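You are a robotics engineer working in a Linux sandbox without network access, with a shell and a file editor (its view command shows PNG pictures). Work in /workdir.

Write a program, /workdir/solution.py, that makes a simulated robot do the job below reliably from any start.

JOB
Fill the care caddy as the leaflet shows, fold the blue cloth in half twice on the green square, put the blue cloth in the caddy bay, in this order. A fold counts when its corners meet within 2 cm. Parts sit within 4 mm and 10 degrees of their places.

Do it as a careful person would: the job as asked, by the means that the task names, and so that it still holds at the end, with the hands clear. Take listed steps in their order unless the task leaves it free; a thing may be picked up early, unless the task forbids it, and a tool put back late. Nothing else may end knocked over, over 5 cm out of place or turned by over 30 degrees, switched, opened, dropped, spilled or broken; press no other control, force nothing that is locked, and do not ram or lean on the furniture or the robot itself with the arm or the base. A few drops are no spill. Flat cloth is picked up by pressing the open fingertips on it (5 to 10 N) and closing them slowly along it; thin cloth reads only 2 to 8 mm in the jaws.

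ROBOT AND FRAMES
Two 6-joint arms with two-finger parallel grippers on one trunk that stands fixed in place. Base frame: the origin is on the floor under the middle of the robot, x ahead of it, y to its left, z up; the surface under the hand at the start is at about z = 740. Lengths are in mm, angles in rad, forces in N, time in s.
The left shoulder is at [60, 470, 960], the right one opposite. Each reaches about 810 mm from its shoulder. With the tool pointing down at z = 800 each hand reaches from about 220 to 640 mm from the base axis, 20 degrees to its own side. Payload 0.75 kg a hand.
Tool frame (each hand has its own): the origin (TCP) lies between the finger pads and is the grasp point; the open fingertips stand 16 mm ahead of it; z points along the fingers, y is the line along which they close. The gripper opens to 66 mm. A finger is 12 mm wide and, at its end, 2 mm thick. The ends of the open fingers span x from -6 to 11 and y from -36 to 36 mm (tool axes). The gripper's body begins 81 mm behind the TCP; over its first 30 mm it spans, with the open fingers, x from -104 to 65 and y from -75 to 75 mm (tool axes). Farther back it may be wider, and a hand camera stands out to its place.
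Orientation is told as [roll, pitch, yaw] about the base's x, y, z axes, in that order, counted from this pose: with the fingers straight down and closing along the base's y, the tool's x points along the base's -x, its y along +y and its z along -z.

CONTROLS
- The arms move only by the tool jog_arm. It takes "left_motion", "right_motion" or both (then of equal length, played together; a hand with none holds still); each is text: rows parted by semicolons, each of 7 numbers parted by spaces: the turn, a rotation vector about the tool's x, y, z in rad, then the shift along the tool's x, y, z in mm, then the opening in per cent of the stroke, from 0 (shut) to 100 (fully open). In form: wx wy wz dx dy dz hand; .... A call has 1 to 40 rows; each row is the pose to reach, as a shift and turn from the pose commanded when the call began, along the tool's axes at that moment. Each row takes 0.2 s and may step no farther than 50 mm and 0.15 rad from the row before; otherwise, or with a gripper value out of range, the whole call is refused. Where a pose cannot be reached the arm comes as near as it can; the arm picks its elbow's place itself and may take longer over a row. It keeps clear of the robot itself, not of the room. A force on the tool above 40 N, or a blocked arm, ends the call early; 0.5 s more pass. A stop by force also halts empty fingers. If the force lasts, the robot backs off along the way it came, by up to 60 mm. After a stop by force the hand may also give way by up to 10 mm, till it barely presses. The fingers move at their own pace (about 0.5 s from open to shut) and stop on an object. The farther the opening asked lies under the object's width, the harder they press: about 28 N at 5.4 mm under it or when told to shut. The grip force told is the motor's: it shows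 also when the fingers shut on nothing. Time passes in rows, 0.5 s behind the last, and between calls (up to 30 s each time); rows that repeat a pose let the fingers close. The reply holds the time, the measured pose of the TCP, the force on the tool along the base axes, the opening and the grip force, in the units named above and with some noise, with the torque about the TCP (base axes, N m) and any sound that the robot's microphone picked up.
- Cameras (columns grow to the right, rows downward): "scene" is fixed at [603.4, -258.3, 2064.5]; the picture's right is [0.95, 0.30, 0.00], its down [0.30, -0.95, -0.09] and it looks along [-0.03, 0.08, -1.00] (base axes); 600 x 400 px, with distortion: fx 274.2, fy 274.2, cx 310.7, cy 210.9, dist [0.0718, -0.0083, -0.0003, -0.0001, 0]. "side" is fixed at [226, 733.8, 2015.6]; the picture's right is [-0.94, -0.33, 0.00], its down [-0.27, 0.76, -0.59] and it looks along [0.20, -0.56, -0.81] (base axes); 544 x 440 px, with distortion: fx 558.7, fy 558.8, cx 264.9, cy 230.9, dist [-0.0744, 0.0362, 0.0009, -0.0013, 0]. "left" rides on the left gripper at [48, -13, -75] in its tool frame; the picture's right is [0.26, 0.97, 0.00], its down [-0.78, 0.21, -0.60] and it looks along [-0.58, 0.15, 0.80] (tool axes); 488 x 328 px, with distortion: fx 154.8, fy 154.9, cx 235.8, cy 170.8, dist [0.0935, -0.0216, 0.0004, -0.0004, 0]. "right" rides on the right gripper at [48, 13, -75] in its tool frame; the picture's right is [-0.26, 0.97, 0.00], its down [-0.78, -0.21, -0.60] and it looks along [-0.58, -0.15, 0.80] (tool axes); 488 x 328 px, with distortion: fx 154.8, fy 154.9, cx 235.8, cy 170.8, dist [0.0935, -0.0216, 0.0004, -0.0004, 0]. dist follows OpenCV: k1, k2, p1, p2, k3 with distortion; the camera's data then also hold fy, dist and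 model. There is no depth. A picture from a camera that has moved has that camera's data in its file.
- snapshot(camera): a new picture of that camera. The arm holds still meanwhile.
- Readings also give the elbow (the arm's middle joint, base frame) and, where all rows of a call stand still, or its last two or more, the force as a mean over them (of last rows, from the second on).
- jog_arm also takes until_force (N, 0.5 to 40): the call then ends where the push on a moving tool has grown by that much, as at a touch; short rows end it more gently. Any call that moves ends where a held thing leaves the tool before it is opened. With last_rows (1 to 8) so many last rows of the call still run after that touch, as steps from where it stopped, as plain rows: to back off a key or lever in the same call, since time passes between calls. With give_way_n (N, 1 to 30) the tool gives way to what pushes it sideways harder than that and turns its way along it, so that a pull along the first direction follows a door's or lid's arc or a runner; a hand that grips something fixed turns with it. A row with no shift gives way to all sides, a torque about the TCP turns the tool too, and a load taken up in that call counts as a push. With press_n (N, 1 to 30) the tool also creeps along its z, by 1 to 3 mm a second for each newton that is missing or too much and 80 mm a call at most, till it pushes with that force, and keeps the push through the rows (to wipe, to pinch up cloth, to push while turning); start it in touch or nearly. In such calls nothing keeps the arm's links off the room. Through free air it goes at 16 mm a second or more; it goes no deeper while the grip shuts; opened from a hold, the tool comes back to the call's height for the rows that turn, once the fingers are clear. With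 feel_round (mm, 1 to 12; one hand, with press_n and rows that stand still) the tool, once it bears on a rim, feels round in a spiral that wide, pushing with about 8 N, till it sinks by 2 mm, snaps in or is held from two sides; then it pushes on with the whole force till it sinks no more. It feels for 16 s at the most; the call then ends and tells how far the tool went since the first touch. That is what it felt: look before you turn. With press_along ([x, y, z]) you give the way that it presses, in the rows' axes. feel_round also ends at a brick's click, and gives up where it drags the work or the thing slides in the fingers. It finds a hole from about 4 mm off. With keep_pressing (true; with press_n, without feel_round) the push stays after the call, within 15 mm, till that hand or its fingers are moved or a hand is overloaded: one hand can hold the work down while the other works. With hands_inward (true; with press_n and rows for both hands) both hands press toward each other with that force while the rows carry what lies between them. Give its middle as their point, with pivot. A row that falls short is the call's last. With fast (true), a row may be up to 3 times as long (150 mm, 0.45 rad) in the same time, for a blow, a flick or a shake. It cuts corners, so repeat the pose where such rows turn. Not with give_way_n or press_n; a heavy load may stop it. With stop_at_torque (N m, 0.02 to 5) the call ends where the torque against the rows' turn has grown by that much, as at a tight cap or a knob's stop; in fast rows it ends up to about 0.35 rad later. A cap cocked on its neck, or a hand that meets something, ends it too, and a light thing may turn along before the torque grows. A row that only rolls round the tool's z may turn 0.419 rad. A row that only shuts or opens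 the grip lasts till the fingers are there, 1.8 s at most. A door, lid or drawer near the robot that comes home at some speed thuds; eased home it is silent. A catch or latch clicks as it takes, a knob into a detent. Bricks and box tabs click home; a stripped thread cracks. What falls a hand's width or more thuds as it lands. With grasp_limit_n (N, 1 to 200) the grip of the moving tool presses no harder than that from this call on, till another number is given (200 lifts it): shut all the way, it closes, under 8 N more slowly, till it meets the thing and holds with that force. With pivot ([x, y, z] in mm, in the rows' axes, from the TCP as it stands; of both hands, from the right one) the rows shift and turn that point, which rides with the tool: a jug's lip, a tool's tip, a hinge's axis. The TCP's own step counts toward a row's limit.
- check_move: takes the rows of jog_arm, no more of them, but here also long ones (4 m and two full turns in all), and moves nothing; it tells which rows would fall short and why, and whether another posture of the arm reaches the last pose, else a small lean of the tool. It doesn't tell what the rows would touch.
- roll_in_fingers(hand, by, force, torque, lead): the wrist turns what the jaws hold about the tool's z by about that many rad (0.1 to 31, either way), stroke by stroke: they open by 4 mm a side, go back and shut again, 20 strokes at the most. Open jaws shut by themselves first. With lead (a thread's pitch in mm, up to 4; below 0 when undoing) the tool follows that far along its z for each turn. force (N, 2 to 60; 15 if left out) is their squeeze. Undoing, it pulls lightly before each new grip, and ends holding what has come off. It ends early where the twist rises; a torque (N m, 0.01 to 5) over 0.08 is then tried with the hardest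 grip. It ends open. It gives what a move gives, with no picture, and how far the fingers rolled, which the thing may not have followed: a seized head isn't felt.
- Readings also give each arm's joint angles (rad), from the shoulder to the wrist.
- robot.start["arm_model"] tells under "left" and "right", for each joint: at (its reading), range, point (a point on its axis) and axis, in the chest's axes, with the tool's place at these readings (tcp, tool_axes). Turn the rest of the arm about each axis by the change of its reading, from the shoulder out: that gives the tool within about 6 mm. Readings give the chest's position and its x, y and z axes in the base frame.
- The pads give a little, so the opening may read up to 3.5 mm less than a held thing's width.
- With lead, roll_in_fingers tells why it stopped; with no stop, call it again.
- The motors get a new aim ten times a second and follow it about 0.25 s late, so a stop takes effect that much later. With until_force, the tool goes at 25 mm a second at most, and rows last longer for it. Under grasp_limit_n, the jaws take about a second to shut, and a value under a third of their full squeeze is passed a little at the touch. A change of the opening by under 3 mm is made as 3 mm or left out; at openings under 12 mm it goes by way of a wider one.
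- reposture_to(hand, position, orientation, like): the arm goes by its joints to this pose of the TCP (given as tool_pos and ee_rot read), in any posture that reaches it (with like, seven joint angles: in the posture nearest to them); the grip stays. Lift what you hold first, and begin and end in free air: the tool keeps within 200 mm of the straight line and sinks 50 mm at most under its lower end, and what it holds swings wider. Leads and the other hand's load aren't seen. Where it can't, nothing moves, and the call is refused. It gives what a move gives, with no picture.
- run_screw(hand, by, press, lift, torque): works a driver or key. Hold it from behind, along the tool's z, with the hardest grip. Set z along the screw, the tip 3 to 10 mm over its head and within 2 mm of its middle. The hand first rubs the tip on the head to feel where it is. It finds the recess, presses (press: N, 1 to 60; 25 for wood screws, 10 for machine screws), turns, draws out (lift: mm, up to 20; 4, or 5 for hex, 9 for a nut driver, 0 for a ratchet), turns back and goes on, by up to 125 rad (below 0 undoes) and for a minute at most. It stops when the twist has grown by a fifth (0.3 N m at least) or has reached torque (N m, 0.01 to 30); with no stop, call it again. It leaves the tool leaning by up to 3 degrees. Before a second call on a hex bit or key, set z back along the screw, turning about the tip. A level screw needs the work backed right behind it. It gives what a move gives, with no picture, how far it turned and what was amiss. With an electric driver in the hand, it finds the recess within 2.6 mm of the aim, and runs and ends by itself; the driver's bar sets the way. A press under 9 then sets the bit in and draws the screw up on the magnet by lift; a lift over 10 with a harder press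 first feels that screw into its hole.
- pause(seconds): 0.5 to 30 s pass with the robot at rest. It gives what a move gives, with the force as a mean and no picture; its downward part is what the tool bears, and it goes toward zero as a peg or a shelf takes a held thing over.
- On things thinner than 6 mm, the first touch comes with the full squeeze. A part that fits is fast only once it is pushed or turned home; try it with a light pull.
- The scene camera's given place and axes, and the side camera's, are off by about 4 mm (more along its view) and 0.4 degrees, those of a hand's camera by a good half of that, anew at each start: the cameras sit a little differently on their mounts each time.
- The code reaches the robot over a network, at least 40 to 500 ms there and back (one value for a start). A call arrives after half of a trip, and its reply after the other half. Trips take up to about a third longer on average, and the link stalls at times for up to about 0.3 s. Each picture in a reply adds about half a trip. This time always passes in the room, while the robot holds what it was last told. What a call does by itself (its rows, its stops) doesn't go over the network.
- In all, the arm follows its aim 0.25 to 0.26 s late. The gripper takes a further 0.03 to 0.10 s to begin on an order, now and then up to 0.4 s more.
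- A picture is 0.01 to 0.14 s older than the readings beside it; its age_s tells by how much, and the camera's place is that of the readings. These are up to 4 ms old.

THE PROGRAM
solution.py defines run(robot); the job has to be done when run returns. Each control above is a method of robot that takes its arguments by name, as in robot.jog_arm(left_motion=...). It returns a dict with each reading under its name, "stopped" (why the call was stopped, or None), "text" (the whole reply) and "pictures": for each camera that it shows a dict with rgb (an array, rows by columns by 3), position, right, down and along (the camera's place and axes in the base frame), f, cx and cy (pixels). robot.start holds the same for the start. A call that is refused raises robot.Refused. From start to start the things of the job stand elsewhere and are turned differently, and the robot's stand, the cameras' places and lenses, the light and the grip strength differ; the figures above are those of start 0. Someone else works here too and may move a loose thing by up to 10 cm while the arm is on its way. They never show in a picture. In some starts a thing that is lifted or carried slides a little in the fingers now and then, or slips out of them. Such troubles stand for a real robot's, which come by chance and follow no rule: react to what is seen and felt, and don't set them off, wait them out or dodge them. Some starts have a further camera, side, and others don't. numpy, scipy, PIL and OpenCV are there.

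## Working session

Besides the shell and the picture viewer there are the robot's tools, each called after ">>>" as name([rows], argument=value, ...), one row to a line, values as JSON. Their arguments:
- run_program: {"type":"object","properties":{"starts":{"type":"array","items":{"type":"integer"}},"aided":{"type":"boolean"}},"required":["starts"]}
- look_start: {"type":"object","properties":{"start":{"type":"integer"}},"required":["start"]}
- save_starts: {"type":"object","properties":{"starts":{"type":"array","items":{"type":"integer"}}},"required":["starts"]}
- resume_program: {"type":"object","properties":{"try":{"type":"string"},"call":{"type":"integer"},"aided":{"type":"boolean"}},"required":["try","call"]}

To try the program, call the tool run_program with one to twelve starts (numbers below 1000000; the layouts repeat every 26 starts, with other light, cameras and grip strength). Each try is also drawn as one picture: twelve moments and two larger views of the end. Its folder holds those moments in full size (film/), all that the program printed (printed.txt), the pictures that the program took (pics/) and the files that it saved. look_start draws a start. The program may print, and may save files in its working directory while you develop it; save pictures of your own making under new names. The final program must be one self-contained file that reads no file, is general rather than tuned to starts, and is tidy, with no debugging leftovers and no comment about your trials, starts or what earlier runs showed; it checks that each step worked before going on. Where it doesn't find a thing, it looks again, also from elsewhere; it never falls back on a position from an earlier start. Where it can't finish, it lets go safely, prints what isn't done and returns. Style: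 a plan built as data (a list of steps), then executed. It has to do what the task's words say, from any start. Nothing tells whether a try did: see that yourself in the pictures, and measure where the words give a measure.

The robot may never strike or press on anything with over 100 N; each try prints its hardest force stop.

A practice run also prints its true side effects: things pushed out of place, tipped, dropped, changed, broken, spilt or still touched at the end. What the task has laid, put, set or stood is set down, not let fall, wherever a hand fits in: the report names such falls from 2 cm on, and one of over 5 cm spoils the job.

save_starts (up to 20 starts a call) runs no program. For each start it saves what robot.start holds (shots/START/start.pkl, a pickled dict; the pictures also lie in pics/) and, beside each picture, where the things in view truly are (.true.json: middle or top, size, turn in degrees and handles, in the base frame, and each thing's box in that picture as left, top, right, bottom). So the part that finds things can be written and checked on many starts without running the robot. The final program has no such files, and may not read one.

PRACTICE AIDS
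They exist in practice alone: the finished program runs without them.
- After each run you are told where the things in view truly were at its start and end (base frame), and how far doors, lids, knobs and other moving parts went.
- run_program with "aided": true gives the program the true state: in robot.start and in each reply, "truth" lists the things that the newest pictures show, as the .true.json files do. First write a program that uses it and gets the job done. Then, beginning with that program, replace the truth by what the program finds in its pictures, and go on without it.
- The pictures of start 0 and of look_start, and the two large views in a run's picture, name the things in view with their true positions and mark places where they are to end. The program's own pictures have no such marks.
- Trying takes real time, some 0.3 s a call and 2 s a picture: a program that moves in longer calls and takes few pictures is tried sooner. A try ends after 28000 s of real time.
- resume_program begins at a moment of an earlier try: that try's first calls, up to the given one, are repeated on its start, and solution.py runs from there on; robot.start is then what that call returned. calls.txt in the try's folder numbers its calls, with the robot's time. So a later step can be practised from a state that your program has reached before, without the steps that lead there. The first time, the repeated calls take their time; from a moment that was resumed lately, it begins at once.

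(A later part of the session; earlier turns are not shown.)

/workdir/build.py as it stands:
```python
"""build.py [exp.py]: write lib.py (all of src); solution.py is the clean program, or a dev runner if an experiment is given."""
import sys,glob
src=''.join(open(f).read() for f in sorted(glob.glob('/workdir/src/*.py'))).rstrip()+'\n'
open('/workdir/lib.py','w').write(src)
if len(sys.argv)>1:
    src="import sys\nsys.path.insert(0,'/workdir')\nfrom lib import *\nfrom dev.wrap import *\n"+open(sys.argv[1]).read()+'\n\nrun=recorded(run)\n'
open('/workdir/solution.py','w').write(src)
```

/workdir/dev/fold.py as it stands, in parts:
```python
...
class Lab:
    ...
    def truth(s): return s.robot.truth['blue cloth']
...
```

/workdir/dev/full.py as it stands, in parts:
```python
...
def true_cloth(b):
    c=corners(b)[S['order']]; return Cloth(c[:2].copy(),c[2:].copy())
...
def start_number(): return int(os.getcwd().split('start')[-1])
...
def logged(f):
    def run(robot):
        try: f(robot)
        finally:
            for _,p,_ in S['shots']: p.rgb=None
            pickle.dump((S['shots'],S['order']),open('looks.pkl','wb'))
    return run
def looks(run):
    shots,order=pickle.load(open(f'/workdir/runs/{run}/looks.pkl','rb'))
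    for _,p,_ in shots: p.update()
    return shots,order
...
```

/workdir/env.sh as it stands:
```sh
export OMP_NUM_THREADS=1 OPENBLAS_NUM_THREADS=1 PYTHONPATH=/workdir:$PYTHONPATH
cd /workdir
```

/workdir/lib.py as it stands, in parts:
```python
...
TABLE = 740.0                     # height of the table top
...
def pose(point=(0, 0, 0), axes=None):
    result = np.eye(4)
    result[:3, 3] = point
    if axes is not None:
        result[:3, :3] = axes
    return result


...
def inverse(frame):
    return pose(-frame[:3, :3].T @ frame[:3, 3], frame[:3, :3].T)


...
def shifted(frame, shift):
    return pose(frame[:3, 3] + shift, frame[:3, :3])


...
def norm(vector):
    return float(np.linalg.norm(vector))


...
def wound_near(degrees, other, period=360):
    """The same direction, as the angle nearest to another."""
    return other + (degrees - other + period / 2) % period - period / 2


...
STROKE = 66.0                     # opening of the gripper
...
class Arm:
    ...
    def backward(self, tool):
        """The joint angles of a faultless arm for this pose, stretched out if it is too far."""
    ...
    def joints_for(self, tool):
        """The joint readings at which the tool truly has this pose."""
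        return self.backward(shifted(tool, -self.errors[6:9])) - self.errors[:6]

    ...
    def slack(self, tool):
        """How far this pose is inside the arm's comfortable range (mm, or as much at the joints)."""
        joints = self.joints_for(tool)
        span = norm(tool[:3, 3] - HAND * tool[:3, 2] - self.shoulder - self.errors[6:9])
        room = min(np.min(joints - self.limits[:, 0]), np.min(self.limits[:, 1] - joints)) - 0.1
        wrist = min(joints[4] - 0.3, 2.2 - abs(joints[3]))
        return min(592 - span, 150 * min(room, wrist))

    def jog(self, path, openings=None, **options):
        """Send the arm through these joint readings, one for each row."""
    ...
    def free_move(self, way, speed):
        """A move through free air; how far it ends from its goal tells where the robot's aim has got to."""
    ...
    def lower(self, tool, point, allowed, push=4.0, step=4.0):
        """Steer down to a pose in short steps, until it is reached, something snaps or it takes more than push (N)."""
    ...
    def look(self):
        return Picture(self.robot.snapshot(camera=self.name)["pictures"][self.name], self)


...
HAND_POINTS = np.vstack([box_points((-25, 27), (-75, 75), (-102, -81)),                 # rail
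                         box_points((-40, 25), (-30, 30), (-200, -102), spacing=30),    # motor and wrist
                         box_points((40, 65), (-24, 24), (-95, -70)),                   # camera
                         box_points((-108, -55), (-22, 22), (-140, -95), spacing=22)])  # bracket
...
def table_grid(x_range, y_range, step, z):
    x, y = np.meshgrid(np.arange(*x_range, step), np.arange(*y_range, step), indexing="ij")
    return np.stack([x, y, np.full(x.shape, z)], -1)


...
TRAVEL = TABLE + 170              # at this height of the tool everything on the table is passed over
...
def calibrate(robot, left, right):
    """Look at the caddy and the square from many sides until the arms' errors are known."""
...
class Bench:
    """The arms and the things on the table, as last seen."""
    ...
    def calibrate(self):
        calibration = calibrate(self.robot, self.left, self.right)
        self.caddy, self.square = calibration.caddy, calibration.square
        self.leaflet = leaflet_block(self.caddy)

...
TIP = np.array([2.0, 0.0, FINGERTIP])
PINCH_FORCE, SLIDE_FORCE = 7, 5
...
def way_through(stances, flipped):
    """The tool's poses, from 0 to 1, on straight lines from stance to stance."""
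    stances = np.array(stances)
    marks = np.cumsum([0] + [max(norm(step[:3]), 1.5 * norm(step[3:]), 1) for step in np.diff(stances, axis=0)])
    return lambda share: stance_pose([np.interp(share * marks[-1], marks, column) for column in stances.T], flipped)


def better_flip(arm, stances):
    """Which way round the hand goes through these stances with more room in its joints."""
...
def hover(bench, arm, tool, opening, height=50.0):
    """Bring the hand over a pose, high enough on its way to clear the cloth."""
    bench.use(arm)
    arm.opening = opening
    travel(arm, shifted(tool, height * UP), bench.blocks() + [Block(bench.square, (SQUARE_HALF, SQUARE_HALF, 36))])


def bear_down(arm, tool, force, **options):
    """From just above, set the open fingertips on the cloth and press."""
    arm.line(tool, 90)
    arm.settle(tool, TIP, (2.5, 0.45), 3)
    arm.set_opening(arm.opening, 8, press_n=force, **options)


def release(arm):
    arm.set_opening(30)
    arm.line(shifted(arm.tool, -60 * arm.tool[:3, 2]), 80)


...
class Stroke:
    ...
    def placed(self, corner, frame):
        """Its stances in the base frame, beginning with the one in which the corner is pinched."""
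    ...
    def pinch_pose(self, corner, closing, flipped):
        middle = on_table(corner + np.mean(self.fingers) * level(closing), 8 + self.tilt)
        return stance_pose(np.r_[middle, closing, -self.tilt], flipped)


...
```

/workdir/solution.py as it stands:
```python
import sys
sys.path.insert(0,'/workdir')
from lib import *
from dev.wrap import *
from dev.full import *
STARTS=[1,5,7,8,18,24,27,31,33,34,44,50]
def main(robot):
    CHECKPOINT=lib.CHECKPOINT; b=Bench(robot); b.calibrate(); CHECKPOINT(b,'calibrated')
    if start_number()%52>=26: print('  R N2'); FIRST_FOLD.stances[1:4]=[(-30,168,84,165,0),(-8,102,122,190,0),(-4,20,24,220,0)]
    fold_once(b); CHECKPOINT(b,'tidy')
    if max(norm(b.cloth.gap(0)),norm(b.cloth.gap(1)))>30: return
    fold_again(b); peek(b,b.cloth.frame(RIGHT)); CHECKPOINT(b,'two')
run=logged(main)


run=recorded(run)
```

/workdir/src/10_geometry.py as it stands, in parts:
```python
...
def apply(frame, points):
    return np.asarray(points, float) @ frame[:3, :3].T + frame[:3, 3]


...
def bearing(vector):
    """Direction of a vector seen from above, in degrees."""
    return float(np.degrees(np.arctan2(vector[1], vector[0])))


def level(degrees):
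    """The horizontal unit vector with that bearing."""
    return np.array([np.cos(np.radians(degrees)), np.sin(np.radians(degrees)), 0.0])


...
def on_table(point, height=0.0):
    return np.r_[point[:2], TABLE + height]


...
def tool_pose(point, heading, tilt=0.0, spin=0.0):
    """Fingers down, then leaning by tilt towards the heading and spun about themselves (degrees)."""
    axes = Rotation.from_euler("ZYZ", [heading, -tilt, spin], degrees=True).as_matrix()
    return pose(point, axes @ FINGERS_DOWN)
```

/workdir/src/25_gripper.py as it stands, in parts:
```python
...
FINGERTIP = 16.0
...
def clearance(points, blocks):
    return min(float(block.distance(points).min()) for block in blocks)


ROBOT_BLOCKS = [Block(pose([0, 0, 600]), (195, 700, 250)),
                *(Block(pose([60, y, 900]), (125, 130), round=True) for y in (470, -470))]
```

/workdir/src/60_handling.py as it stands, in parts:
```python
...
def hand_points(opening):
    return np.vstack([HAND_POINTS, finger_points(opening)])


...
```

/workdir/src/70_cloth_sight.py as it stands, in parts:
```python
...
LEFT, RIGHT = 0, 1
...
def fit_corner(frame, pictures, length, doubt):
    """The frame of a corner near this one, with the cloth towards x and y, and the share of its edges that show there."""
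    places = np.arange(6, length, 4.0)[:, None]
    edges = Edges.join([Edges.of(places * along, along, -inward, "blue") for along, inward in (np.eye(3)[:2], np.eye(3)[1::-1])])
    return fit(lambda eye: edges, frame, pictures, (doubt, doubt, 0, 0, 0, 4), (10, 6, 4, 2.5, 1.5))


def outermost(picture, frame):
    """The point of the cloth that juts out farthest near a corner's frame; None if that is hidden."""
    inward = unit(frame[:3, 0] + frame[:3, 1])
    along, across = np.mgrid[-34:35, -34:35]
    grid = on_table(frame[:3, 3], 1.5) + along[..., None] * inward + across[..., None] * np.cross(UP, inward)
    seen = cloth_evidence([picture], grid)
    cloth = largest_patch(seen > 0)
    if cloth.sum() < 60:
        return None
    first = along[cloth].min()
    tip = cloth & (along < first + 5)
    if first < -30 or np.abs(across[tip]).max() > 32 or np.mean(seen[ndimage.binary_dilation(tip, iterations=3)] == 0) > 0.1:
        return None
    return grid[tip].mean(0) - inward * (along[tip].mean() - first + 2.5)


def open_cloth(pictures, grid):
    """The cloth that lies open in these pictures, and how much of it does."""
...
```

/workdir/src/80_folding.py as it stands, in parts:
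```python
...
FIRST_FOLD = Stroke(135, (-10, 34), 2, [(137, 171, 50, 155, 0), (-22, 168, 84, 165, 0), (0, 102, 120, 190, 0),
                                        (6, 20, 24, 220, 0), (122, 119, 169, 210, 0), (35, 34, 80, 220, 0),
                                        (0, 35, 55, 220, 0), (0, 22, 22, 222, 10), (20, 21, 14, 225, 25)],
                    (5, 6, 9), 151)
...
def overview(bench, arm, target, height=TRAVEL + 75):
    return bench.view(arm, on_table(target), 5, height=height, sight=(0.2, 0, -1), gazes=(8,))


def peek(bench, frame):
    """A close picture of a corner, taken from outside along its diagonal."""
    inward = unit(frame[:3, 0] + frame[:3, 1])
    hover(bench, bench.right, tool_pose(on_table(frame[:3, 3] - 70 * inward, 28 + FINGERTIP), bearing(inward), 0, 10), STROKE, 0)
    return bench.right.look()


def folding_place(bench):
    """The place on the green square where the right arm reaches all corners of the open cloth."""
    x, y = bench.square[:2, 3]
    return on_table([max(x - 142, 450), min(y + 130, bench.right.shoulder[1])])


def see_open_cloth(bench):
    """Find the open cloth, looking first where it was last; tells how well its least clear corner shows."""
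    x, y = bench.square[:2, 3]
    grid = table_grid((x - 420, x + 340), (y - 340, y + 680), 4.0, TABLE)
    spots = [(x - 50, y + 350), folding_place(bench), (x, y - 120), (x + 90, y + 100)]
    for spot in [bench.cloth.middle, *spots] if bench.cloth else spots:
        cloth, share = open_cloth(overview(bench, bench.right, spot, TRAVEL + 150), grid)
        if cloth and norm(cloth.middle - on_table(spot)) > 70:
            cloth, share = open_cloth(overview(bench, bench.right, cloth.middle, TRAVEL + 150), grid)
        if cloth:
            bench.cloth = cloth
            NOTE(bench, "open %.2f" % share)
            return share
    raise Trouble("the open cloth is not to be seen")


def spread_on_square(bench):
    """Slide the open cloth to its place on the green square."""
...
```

View /workdir/v/a.png

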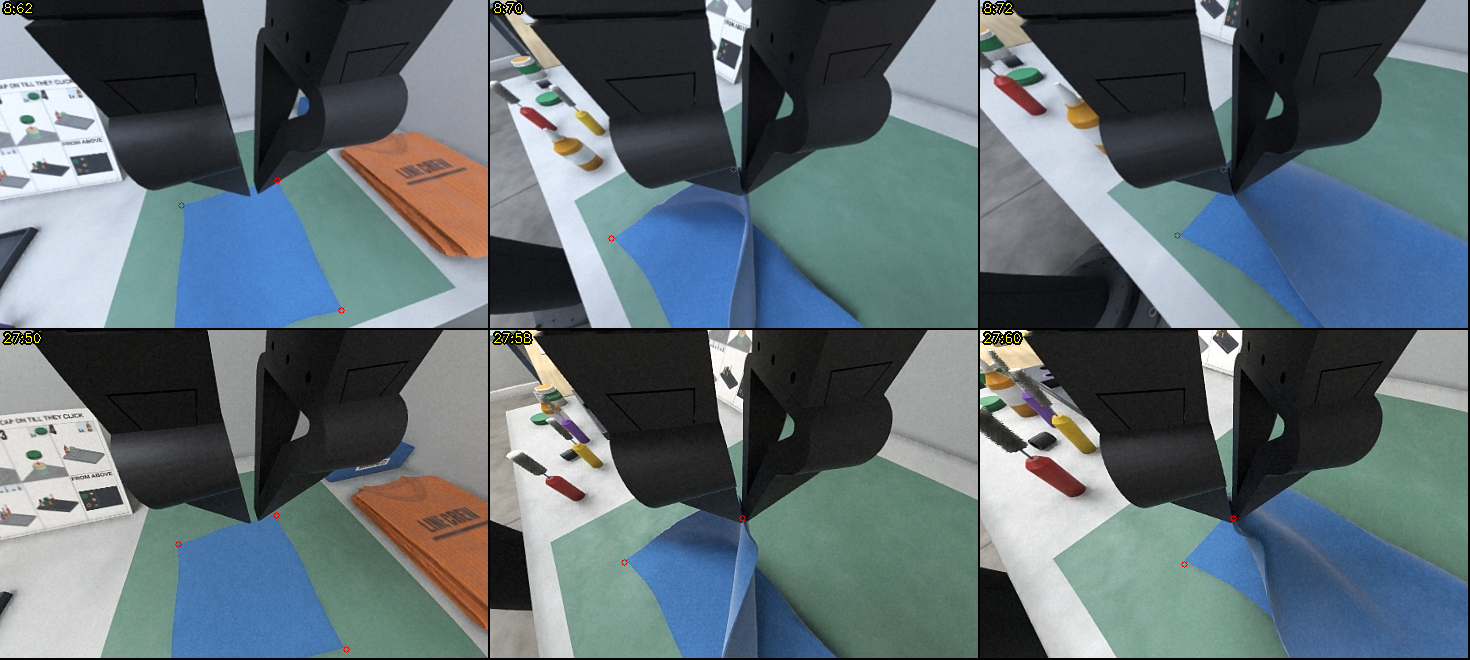

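```bash
cd /workdir && ls -t exp | head -30 | tr '\n' ' '; echo; ls -t sim | head -30 | tr '\n' ' '; echo; nproc; which gcc cc g++ clang; for r in 085 086 087 088 089 090 091 092 093 095 096 097 098; do d=$(ls -d runs/${r}_* | head -1); echo "$r $(ls -d runs/${r}_* | wc -l) $(grep -c . $d/full.txt)"; done; cat src/55_bench.py
```

```text
c1.py all.py b5.py b4.py b3.py t2.py t1.py r2.py r1.py b2.py b1.py m1.py fast1.py two1.py hand4.py hand3.py hand2.py hand1.py bag1.py hang2.py hang1.py fold9.py fold8.py fold7.py fold6.py fold5.py fold4.py fold3.py fold2.py fold1.py 
fast.py fit4f2.pkl f2.log fit4l0.pkl l0.log fit4.py slow.py g.py g3.log g2.log slow.pkl grid2.py cloth.py g17.log g15.log epall.pkl grid1.py eps.py o9o1.log o9o1.pkl o9u1.log o9u1.pkl o9.py pool5.pkl pool5.py pool4_1.pkl pool4_0.pkl pool4.py t6.py o8b.pkl 
2
085 1 2
086 1 2
087 1 2
088 1 2
089 1 2
090 1 38
091 1 38
092 1 9
093 1 9
095 12 8
096 12 13
097 1 22
098 1 17
# ---------------------------------------------------------------- what is known about the bench

SEATS = {"lid": ("tub", 40.0), "cap": ("bottle", 70.0)}      # what they go on, and the height of their foot on it
LEAST_SCORE = {"cap": 0.68, "tub": 0.33, "bottle": 0.36}     # the agreement from which a part counts as found


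class Bench:
    """The arms and the things on the table, as last seen."""

    def __init__(self, robot):
        self.robot = robot
        self.left, self.right = self.arms = Arm(robot, "left"), Arm(robot, "right")
        self.parts = make_parts()
        self.caddy = self.square = self.leaflet = self.cloth = self.stack = self.busy = None

    def calibrate(self):
        calibration = calibrate(self.robot, self.left, self.right)
        self.caddy, self.square = calibration.caddy, calibration.square
        self.leaflet = leaflet_block(self.caddy)

    def use(self, arm):
        """Give the table to this arm."""
        if self.busy not in (None, arm):
            park(self.busy)
        self.busy = arm

    def goal(self, part):
        """The pose in which the leaflet shows the part."""
        if part.name in SEATS:
            seat, height = SEATS[part.name]
            return pose(apply(self.parts[seat].pose, height * UP))
        return self.caddy @ pose([*HOLES[part.name][:2], FLOOR - DECK])

    def sight_caddy(self, picture):
        """The caddy's pose as this picture shows it; what is in the caddy is kept in step with it."""
        seen, share = fit(caddy_edges, self.caddy, [picture], (3, 3, 2, 0.3, 0.3, 0.7), (5, 3.5, 2.5, 1.5))
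        print("   caddy %.2f" % share, (seen - self.caddy)[:3, 3], np.degrees(turn_vector(seen @ inverse(self.caddy))))
        if share < 0.25:
            return self.caddy
        change = flat_pose(*seen[:2, 3], np.radians(bearing(seen[:3, 0])), DECK) @ inverse(self.caddy)
        self.caddy = change @ self.caddy
        for part in self.parts.values():
            part.pose = change @ part.pose if part.home else part.pose
        return seen

    def loose(self):
        return [part for part in self.parts.values() if not part.home]

    def fixtures(self):
        return ROBOT_BLOCKS + [self.leaflet, Block(self.caddy @ pose(-10 * UP), (*CADDY_HALF, 10))]

    def blocks(self, *without):
        return self.fixtures() + [block for part in self.parts.values()
                                  if part.pose is not None and part not in without for block in part.blocks()]

    def grid(self):
        """Where loose parts are looked for."""
        x, y = self.caddy[:2, 3]
        return table_grid((x - 252, x + 130), (y - 560, y + 190), 3, TABLE)

    def view(self, arm, target, opening=STROKE, **options):
        """A picture of the target, if this arm can get one."""
        tool = best_view(arm, target, self.fixtures(), **options)
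        if tool is None:
            return []
        self.use(arm)
        rise(arm)
        arm.opening = opening
        arm.swing(tool)
        return [arm.look()]

    def find(self, part, pictures):
        """The part's pose on the table, if these pictures show it where nothing else is."""
        others = [block for other in self.parts.values() if other is not part and other.home for block in other.blocks()]
        for score, frame in search(part, pictures, self.grid()):
            if score > LEAST_SCORE.get(part.name, 0.5) and clearance(part.middle(frame), self.fixtures() + others) > 0:
                return frame
        return None

    def survey(self, wanted):
        """Find the loose parts anew; look on from elsewhere while the wanted one does not show."""
        rounds = (((-150, -340), (-150, -220), (-150, -100), (-150, 10), (-150, 110)),
                  ((-60, -430), (-70, -280), (-80, -140), (-190, -40), (-190, 70)))
        pictures = []
        for part in self.loose():
            part.pose = None
        for spots, height, lean in zip(rounds, (TRAVEL + 85, TRAVEL + 20), (0.3, 0.1)):
            for x, y in spots:
                spot = apply(self.caddy, [x, y, TABLE - DECK])
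                pictures += self.view(self.right if spot[1] < -30 else self.left, spot,
                                      height=height, sight=(lean, 0, -1), gazes=(8,))
            for part in self.loose():
                part.pose = self.find(part, pictures)
            if wanted.pose is not None:
                break
        for part in self.loose():
            if part.pose is not None and not part.upright:
                self.orient(part, pictures)

    def orient(self, part, pictures):
        """Make sure which end of a lying part is which, from views along its axis if need be."""
        for arm, end in itertools.product(sorted(self.arms, key=lambda arm: arm.sign * part.pose[1, 3]), (-1, 1)):
            if abs(right_way_round(part, part.pose, pictures)) > 0.6:
                break
            sight = end * part.pose[:3, 2] * (1.1 if part.name == "cap" else 0.3) - UP
            pictures = pictures + self.view(arm, part.middle(), height=TRAVEL - 20, sight=sight, gazes=(5, 20, 35))
            part.pose, _ = fit(part.edges, part.pose, pictures[-1:], resting_spread(part.pose, 3), (4, 2.5, 1.5))
        if right_way_round(part, part.pose, pictures) < 0:
            part.pose = end_for_end(part, part.pose)

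which: no gcc in (/usr/local/sbin:/usr/local/bin:/usr/sbin:/usr/bin:/sbin:/bin)
which: no cc in (/usr/local/sbin:/usr/local/bin:/usr/sbin:/usr/bin:/sbin:/bin)
which: no g++ in (/usr/local/sbin:/usr/local/bin:/usr/sbin:/usr/bin:/sbin:/bin)
which: no clang in (/usr/local/sbin:/usr/local/bin:/usr/sbin:/usr/bin:/sbin:/bin)
```

```bash
cd /workdir && . ./env.sh && cat src/10_geometry.py | sed -n 1,97p | grep -n "def tool_pose" -A12; cat src/25_gripper.py src/60_handling.py; python - <<'E'
from dev.full import *
shots,order=looks('100_start5'); arm=shots[-1][1].arm
print(arm.limits)
for D in ([260,-326],[280,-326],[300,-326],[260,-390],[260,-600],[260,-690]):
  for back,pitch in ((70,10),(50,10),(50,0),(30,0),(70,20)):
    inward=level(-38 if D[1]>-500 else 52); t=tool_pose(on_table(np.r_[D,0]-back*inward,28+FINGERTIP),bearing(inward),0,pitch)
    print(D,back,pitch,'%.0f'%arm.slack(t),np.round(arm.joints_for(t),2), '%.0f'%clearance(apply(t,hand_points(66)),ROBOT_BLOCKS))
E
```

```text
92:def tool_pose(point, heading, tilt=0.0, spin=0.0):
93-    """Fingers down, then leaning by tilt towards the heading and spun about themselves (degrees)."""
94-    axes = Rotation.from_euler("ZYZ", [heading, -tilt, spin], degrees=True).as_matrix()
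95-    return pose(point, axes @ FINGERS_DOWN)
96-
97-
# ---------------------------------------------------------------- the gripper's shape and what it must keep off

FINGERTIP = 16.0
FINGER_SECTIONS = np.array([      # in the tool frame: z, least x, greatest x, inner face, outer face
    (FINGERTIP, -4, 9, 0, 3), (-28, -17, 21, 2, 19), (-40, -23, 29, 3, 25), (-56, -25, 29, 4, 26),
    (-60, -19, 22, 4, 25), (-81, -19, 22, 4, 23)], float)


def finger_corners(width, side):
    """The four corners of each cross-section of one finger."""
    return np.array([[(x, side * (width / 2 + y), z) for x in (low, high) for y in (inner, outer)]
                     for z, low, high, inner, outer in FINGER_SECTIONS])


def finger_mask(picture):
    """Where the fingers hide the room from their hand's camera."""
    mask = np.zeros(picture.size, np.uint8)
    for side in (-1, 1):
        sections = picture.pixels(apply(picture.tool, finger_corners(picture.width, side)))
        for pair in zip(sections, sections[1:]):
            cv2.fillConvexPoly(mask, cv2.convexHull(np.vstack(pair).round().astype(np.int32)), 255)
    return cv2.dilate(mask, np.ones((5, 5), np.uint8))


def box_points(*ranges, spacing=16):
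    axes = [np.linspace(low, high, int((high - low) / spacing) + 2) for low, high in ranges]
    points = np.stack(np.meshgrid(*axes), -1).reshape(-1, 3)
    return points[np.any((points == points.min(0)) | (points == points.max(0)), 1)]


HAND_POINTS = np.vstack([box_points((-25, 27), (-75, 75), (-102, -81)),                 # rail
                         box_points((-40, 25), (-30, 30), (-200, -102), spacing=30),    # motor and wrist
                         box_points((40, 65), (-24, 24), (-95, -70)),                   # camera
                         box_points((-108, -55), (-22, 22), (-140, -95), spacing=22)])  # bracket


def finger_points(width):
    """Points on the outer faces and the edges of both fingers."""
    points = []
    for side in (-1, 1):
        corners = finger_corners(width, side)
        corners = np.concatenate([corners, corners[:, 1::2].mean(1, keepdims=True)], 1)
        for first, second in zip(corners, corners[1:]):
            points += list(np.linspace(first, second, int((first[0, 2] - second[0, 2]) / 8) + 1, endpoint=False))
    return np.vstack(points)


@dataclass
class Block:
    """A box to keep off, or with round set an upright cylinder in its frame."""
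    frame: np.ndarray
    half: tuple
    round: bool = False

    def distance(self, points):
        local = np.abs(apply(inverse(self.frame), points))
        if self.round:
            local = np.stack([np.hypot(local[..., 0], local[..., 1]), local[..., 2]], -1)
        beyond = local - self.half
        return np.linalg.norm(np.maximum(beyond, 0), axis=-1) + np.minimum(beyond.max(-1), 0)


def clearance(points, blocks):
    return min(float(block.distance(points).min()) for block in blocks)


ROBOT_BLOCKS = [Block(pose([0, 0, 600]), (195, 700, 250)),
                *(Block(pose([60, y, 900]), (125, 130), round=True) for y in (470, -470))]


# ---------------------------------------------------------------- choosing how to hold a part

TILTS = [sign * tilt for tilt in (0, 10, 20, 30, 40, 50, 57, 65, 75, 90, 105, 120) for sign in (1, -1)][1:]
PICK_GAPS, RELEASE_GAP = (6.5, 14.0), 4.5         # between each opened finger and a part
EASY = 75.0                       # the cost up to which no better way is looked for


def hand_points(opening):
    return np.vstack([HAND_POINTS, finger_points(opening)])


def held_at(part, frame):
    """The point of the tool that goes on the part's axis: near the fingertips for what is low."""
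    return np.array([2.5, 0, 12.0 if part.middle(frame)[2] < TABLE + 21 else 0.0])


def holds(arm, part, frame, point, blocks, tilts=TILTS, gaps=(RELEASE_GAP,)):
    """For each tilt against its axis, the best way to hold the part at this pose: cost, tool pose and opening."""
    best, hands = {}, {opening: hand_points(opening) for opening in np.minimum(2 * (part.radius + np.array(gaps)), STROKE)}
    blocks = [block for block in blocks if block.distance(frame[:3, 3]) < 300]
    down = bearing(frame[:3, :3].T @ -UP)
    for tilt in tilts:
        for heading in range(0, 360, 12) if frame[2, 2] > 0.8 else [down + 180 * (tilt < 0)]:
            tool = frame @ tool_pose(UP * part.grip, heading, tilt) @ pose(-point)
            if tool[2, 2] > -0.2 or arm.slack(tool) < 0 or arm.slack(shifted(tool, 90 * UP)) < -6:
                continue
            body = apply(tool, HAND_POINTS)
            if body[:, 2].min() < TABLE + 10 or clearance(body, part.blocks(frame)) < 3:
                continue
            joints = np.abs(arm.joints_for(tool))
            strain = np.degrees(np.arccos(min(-tool[2, 2], 1))) / 3 + 100 / (arm.slack(tool) + 8) + 3 * joints[3] + 2 * joints[5]
            for opening, points in hands.items():
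                points = apply(tool, points)
                room = clearance(points, blocks)
                if room > 4 and points[:, 2].min() > TABLE - 1:
                    way = strain + 100 / room + 60 / (opening - 2 * part.radius + 3), tool, opening
                    best[tilt] = min(best.get(tilt, way), way, key=lambda option: option[0])
    return best


@dataclass
class Move:
    """A way for one arm to take a part to a pose."""
    cost: float
    arm: Arm
    part: Part
    goal: np.ndarray
    pick: np.ndarray
    place: np.ndarray
    opening: float


def cheapest(moves):
    return min(filter(None, moves), key=lambda move: move.cost, default=None)


def joined(arm, part, goal, picks, places):
    return cheapest(Move(cost + places[tilt][0], arm, part, goal, pick, places[tilt][1], opening)
                    for tilt, (cost, pick, opening) in picks.items() if tilt in places)


def moves_to(arms, part, goals, blocks):
    """The best move of the part to each of these poses that one of the arms can take it to."""
    point = held_at(part, part.pose)
    picks = {arm: holds(arm, part, part.pose, point, blocks, gaps=PICK_GAPS) for arm in arms}
    for goal in goals if any(picks.values()) else ():
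        move = cheapest(joined(arm, part, goal, picks[arm], holds(arm, part, goal, point, blocks, list(picks[arm])))
                        for arm in arms if picks[arm])
        if move:
            yield move


def resting_poses(bench, part, blocks, near_y):
    """Poses of the part on the free table before the caddy, those with most room and near that y first."""
    spots = apply(bench.caddy, table_grid((-210, -134), (-420, 141), 15, TABLE - DECK).reshape(-1, 3))
    room = np.min([block.distance(spots + 30 * UP) for block in blocks], 0)
    chosen = []
    for k in np.argsort(0.3 * np.abs(spots[:, 1] - near_y) + 0.1 * spots[:, 0] - np.minimum(room, 90)):
        if room[k] > part.radius + 18 and len(chosen) < 8 and all(norm(spots[k] - spot) > 40 for spot in chosen):
            chosen.append(spots[k])
            lying = [] if part.upright else [lying_pose(part, heading) for heading in range(0, 360, 45)]
            for frame in [np.eye(4)] + lying:
                frame = shifted(frame, spots[k] - apply(frame, UP * part.height / 2) * [1, 1, 0])
                if clearance(apply(frame, np.linspace(0, part.height, 6)[:, None] * UP), blocks) > part.radius + 10:
                    yield frame


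def way_home(bench, part, blocks):
    """The move that takes the part home, or to where the left arm can take it home from."""
    left, goal, places = bench.left, bench.goal(part), {}
    best = next(moves_to([left], part, [goal], blocks), None)
    if best and best.cost < EASY:
        return best
    for count, move in enumerate(moves_to(bench.arms, part, resting_poses(bench, part, blocks, 10), blocks)):
        point = held_at(part, move.goal)
        if point[2] not in places:
            places[point[2]] = holds(left, part, goal, point, blocks)
        picks = holds(left, part, move.goal, point, blocks, list(places[point[2]]), gaps=PICK_GAPS)
        onward = joined(left, part, goal, picks, places[point[2]])
        if onward:
            move.cost = 25 + (move.cost + onward.cost) / 2
            best = cheapest([best, move])
        if best and best.cost < EASY + count / 2:
            break
    return best


def move_aside(bench, part, keep_off):
    """A move of the part to a free place outside these blocks."""
    blocks = bench.blocks(part)
    for near_y in (bench.caddy[1, 3] + 90, part.pose[1, 3]):
        move = next(moves_to(bench.arms, part, resting_poses(bench, part, blocks + keep_off, near_y), blocks), None)
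        if move:
            return move
    return None


def next_move(bench, part):
    """The next move on the part's way home; that may be to set aside a part that is in the hand's way."""
    others = sorted((other for other in bench.loose() if other is not part and other.pose is not None),
                    key=lambda other: norm(other.middle() - part.middle()))
    for count in range(min(len(others), 3) + 1):
        for hindrances in itertools.combinations(others, count):
            move = way_home(bench, part, bench.blocks(part, *hindrances))
            if move and not hindrances:
                return move
            for other in hindrances if move else ():
                aside = move_aside(bench, other, [Block(pose(part.middle(frame)), (85, 200), round=True)
                                                  for frame in (part.pose, move.goal)])
                if aside:
                    return aside
    raise Trouble(f"there is no way to take hold of the {part.name}")


[[-3.05433  3.05433]
 [-1.81514  1.22173]
 [ 0.03491  3.10669]
 [-3.05433  3.05433]
 [-1.8326   2.19911]
 [-3.05433  3.05433]]
[260, -326] 70 10 25 [ 0.95  0.14  2.52 -0.08  0.47  1.37] -33
[260, -326] 50 10 25 [ 0.86  0.14  2.52 -0.08  0.47  1.28] -26
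[260, -326] 50 0 25 [ 0.86  0.14  2.52 -0.08  0.47  1.46] -28
[260, -326] 30 0 25 [ 0.78  0.14  2.51 -0.08  0.47  1.38] -17
[260, -326] 70 20 25 [ 0.95  0.14  2.52 -0.08  0.47  1.19] -31
[280, -326] 70 10 28 [ 0.88  0.16  2.48 -0.08  0.48  1.3 ] -23
[280, -326] 50 10 28 [ 0.81  0.17  2.47 -0.08  0.49  1.22] -8
[280, -326] 50 0 28 [ 0.81  0.17  2.47 -0.08  0.49  1.4 ] -13
[280, -326] 30 0 29 [ 0.73  0.17  2.46 -0.08  0.49  1.32] 2
[280, -326] 70 20 28 [ 0.88  0.16  2.48 -0.08  0.48  1.13] -16
[300, -326] 70 10 31 [ 0.83  0.19  2.43 -0.08  0.51  1.25] -3
[300, -326] 50 10 31 [ 0.75  0.2   2.42 -0.08  0.51  1.17] 4
[300, -326] 50 0 31 [ 0.75  0.2   2.42 -0.08  0.51  1.35] 4
[300, -326] 30 0 32 [ 0.68  0.21  2.4  -0.08  0.52  1.27] 16
[300, -326] 70 20 31 [ 0.83  0.19  2.43 -0.08  0.51  1.07] 4
[260, -390] 70 10 15 [ 0.75  0.04  2.69 -0.08  0.4   1.16] -33
[260, -390] 50 10 16 [ 0.65  0.05  2.67 -0.08  0.41  1.06] -26
[260, -390] 50 0 16 [ 0.65  0.05  2.67 -0.08  0.41  1.24] -28
[260, -390] 30 0 17 [ 0.55  0.06  2.65 -0.08  0.42  1.14] -17
[260, -390] 70 20 15 [ 0.75  0.04  2.69 -0.08  0.4   0.99] -31
[260, -600] 70 10 25 [-0.84  0.14  2.52 -0.08  0.47 -1.99] -34
[260, -600] 50 10 24 [-0.76  0.13  2.53 -0.08  0.46 -1.91] -26
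[260, -600] 50 0 24 [-0.76  0.13  2.53 -0.08  0.46 -1.74] -26
[260, -600] 30 0 24 [-0.67  0.13  2.54 -0.08  0.46 -1.65] -17
[260, -600] 70 20 25 [-0.84  0.14  2.52 -0.08  0.47 -2.17] -34
[260, -690] 70 10 43 [-1.03  0.29  2.24 -0.08  0.59 -2.18] -5
[260, -690] 50 10 41 [-0.97  0.28  2.27 -0.08  0.57 -2.12] -6
[260, -690] 50 0 41 [-0.97  0.28  2.27 -0.08  0.57 -1.95] -5
[260, -690] 30 0 40 [-0.91  0.27  2.29 -0.08  0.56 -1.88] -5
[260, -690] 70 20 43 [-1.03  0.29  2.24 -0.08  0.59 -2.36] 3
```

```bash
cd /workdir && . ./env.sh && python - <<'E'
from dev.sub import *
sub('src/80_folding.py','''    hover(bench, bench.right, tool_pose(on_table(frame[:3, 3] - 70 * inward, 28 + FINGERTIP), bearing(inward), 0, 10), STROKE, 0)
    return bench.right.look()''','''    for distance in (70, 55, 40, 25, 10):
        tool = tool_pose(on_table(frame[:3, 3] - distance * inward, 28 + FINGERTIP), bearing(inward), 0, 10)
        if clearance(apply(tool, HAND_POINTS), ROBOT_BLOCKS) > -10:
            break
    hover(bench, bench.right, tool, STROKE, 0)
    return bench.right.look()''')
sub('src/80_folding.py','max(x - 142, 450)','max(x - 142, 475)')
sub('src/80_folding.py','''        cloth, share = open_cloth(overview(bench, bench.right, spot, TRAVEL + 150), grid)
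        if cloth and norm(cloth.middle - on_table(spot)) > 70:
            cloth, share = open_cloth(overview(bench, bench.right, cloth.middle, TRAVEL + 150), grid)
''','''        cloth, share = look_at(spot)
        if cloth and norm(cloth.middle - on_table(spot)) > 50:
            cloth, share = look_at(cloth.middle)
''')
sub('src/80_folding.py','''    x, y = bench.square[:2, 3]
    grid = table_grid((x - 420''','''    def look_at(spot):
        return open_cloth([picture for ahead in (-60, 10) for picture in
                           overview(bench, bench.right, on_table(spot) + (ahead, 0, 0), TRAVEL + 150)], grid)

    x, y = bench.square[:2, 3]
    grid = table_grid((x - 420''')
sub('src/70_cloth_sight.py','np.mgrid[-34:35, -34:35]','np.mgrid[-38:39, -52:53]')
sub('src/70_cloth_sight.py','first < -30 or np.abs(across[tip]).max() > 32','first < -34 or np.abs(across[tip]).max() > 50')
E
cat > exp/c2.py <<'E'
from dev.full import *
def main(robot):
    CHECKPOINT=lib.CHECKPOINT; b=Bench(robot); b.calibrate()
    n2=start_number()%52>=26
    st=list(FIRST_FOLD.stances)
    if n2: print('  R N2'); st[1:4]=[(-30,168,84,165,0),(-8,102,122,190,0),(-4,20,24,220,0)]
    spread_on_square(b); arm=b.right; cloth=b.cloth
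    T0=true_cloth(b); back=inverse(T0.frame(LEFT)); print('  R open',js(apply(back,np.vstack([T0.lower,T0.upper]))[:,:2]))
    def show(tag):
        T=true_cloth(b); P=apply(back,np.vstack([T.lower,T.upper]))
        print('  R',tag,'D',js(P[0,:2]),'C',js(P[1,:2]-[0,281]),'A',js(P[2]-P[0]),'B',js((P[3]-P[1])*[1,-1,1]),'top %.0f'%(robot.truth['blue cloth']['top_z']-TABLE))
    def track(picture):
        frame=cloth.frame(LEFT); tip=outermost(picture,frame)
        if tip is not None:
            cloth.lower[1]+=0.7*frame[:3,1]*((tip-frame[:3,3])@frame[:3,1]); cloth.lower[0]=tip
        else: print('  R no tip')
    stroke=FIRST_FOLD; corner=cloth.upper[LEFT]
    stances=stroke.placed(corner,cloth.frame(LEFT)); flipped=better_flip(arm,stances); closing=stances[0][3]; opening=44
    hover(b,arm,stroke.pinch_pose(corner,closing,flipped),opening)
    seen,share=fit_corner(pose(corner,cloth.frame(LEFT)[:3,:3]*[-1,1,1]),[arm.look()],70,4); corner=seen[:3,3]
    bear_down(arm,stroke.pinch_pose(corner,closing,flipped),PINCH_FORCE)
    shares,pressed=np.arange(1,11)/10,arm.command
    arm.jog([arm.backward(shifted(pressed,level(closing)*0.575*opening*min(s+0.1,1))) for s in shares],opening*(1-shares),press_n=PINCH_FORCE)
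    last=[np.r_[apply(arm.tool,TIP),stances[0][3:]]]
    def go(tag,*ss,tr=False):
        leg=[last[0]]
        for *p,c,l in ss:
            f=cloth.frame(LEFT); leg.append(np.r_[apply(f,p),wound_near(bearing(f[:3,:3]@level(c)),leg[-1][3]),l])
        way=way_through(leg,flipped); arm.free_move(lambda s:arm.joints_for(way(s)),151); last[0]=leg[-1]
        p=arm.look(); show(tag)
        if tr: track(p)
    def scene(tag):
        pickle.dump((robot.snapshot(camera='scene')['pictures']['scene'],robot.truth['blue cloth']),open(f'scene_{tag}.pkl','wb'))
    go('2',*st[:2]); go('3',st[2],tr=True); go('4',st[3]); go('5',st[4],tr=True); scene('5'); go('6',st[5],tr=True); go('8',*st[6:8]); go('9',st[8],tr=True); scene('9')
    go('b5',(110,110,150,210,0),tr=True); go('b6',(20,100,125,200,0),tr=True); go('b7',(0,55,65,215,0),tr=True); go('b9',(10,28,26,222,10),st[8],tr=True)
    go('b10',st[8]); release(arm); arm.look(); show('free')
run=logged(main)
E
python build.py exp/c2.py
```

```text
(no output)
```

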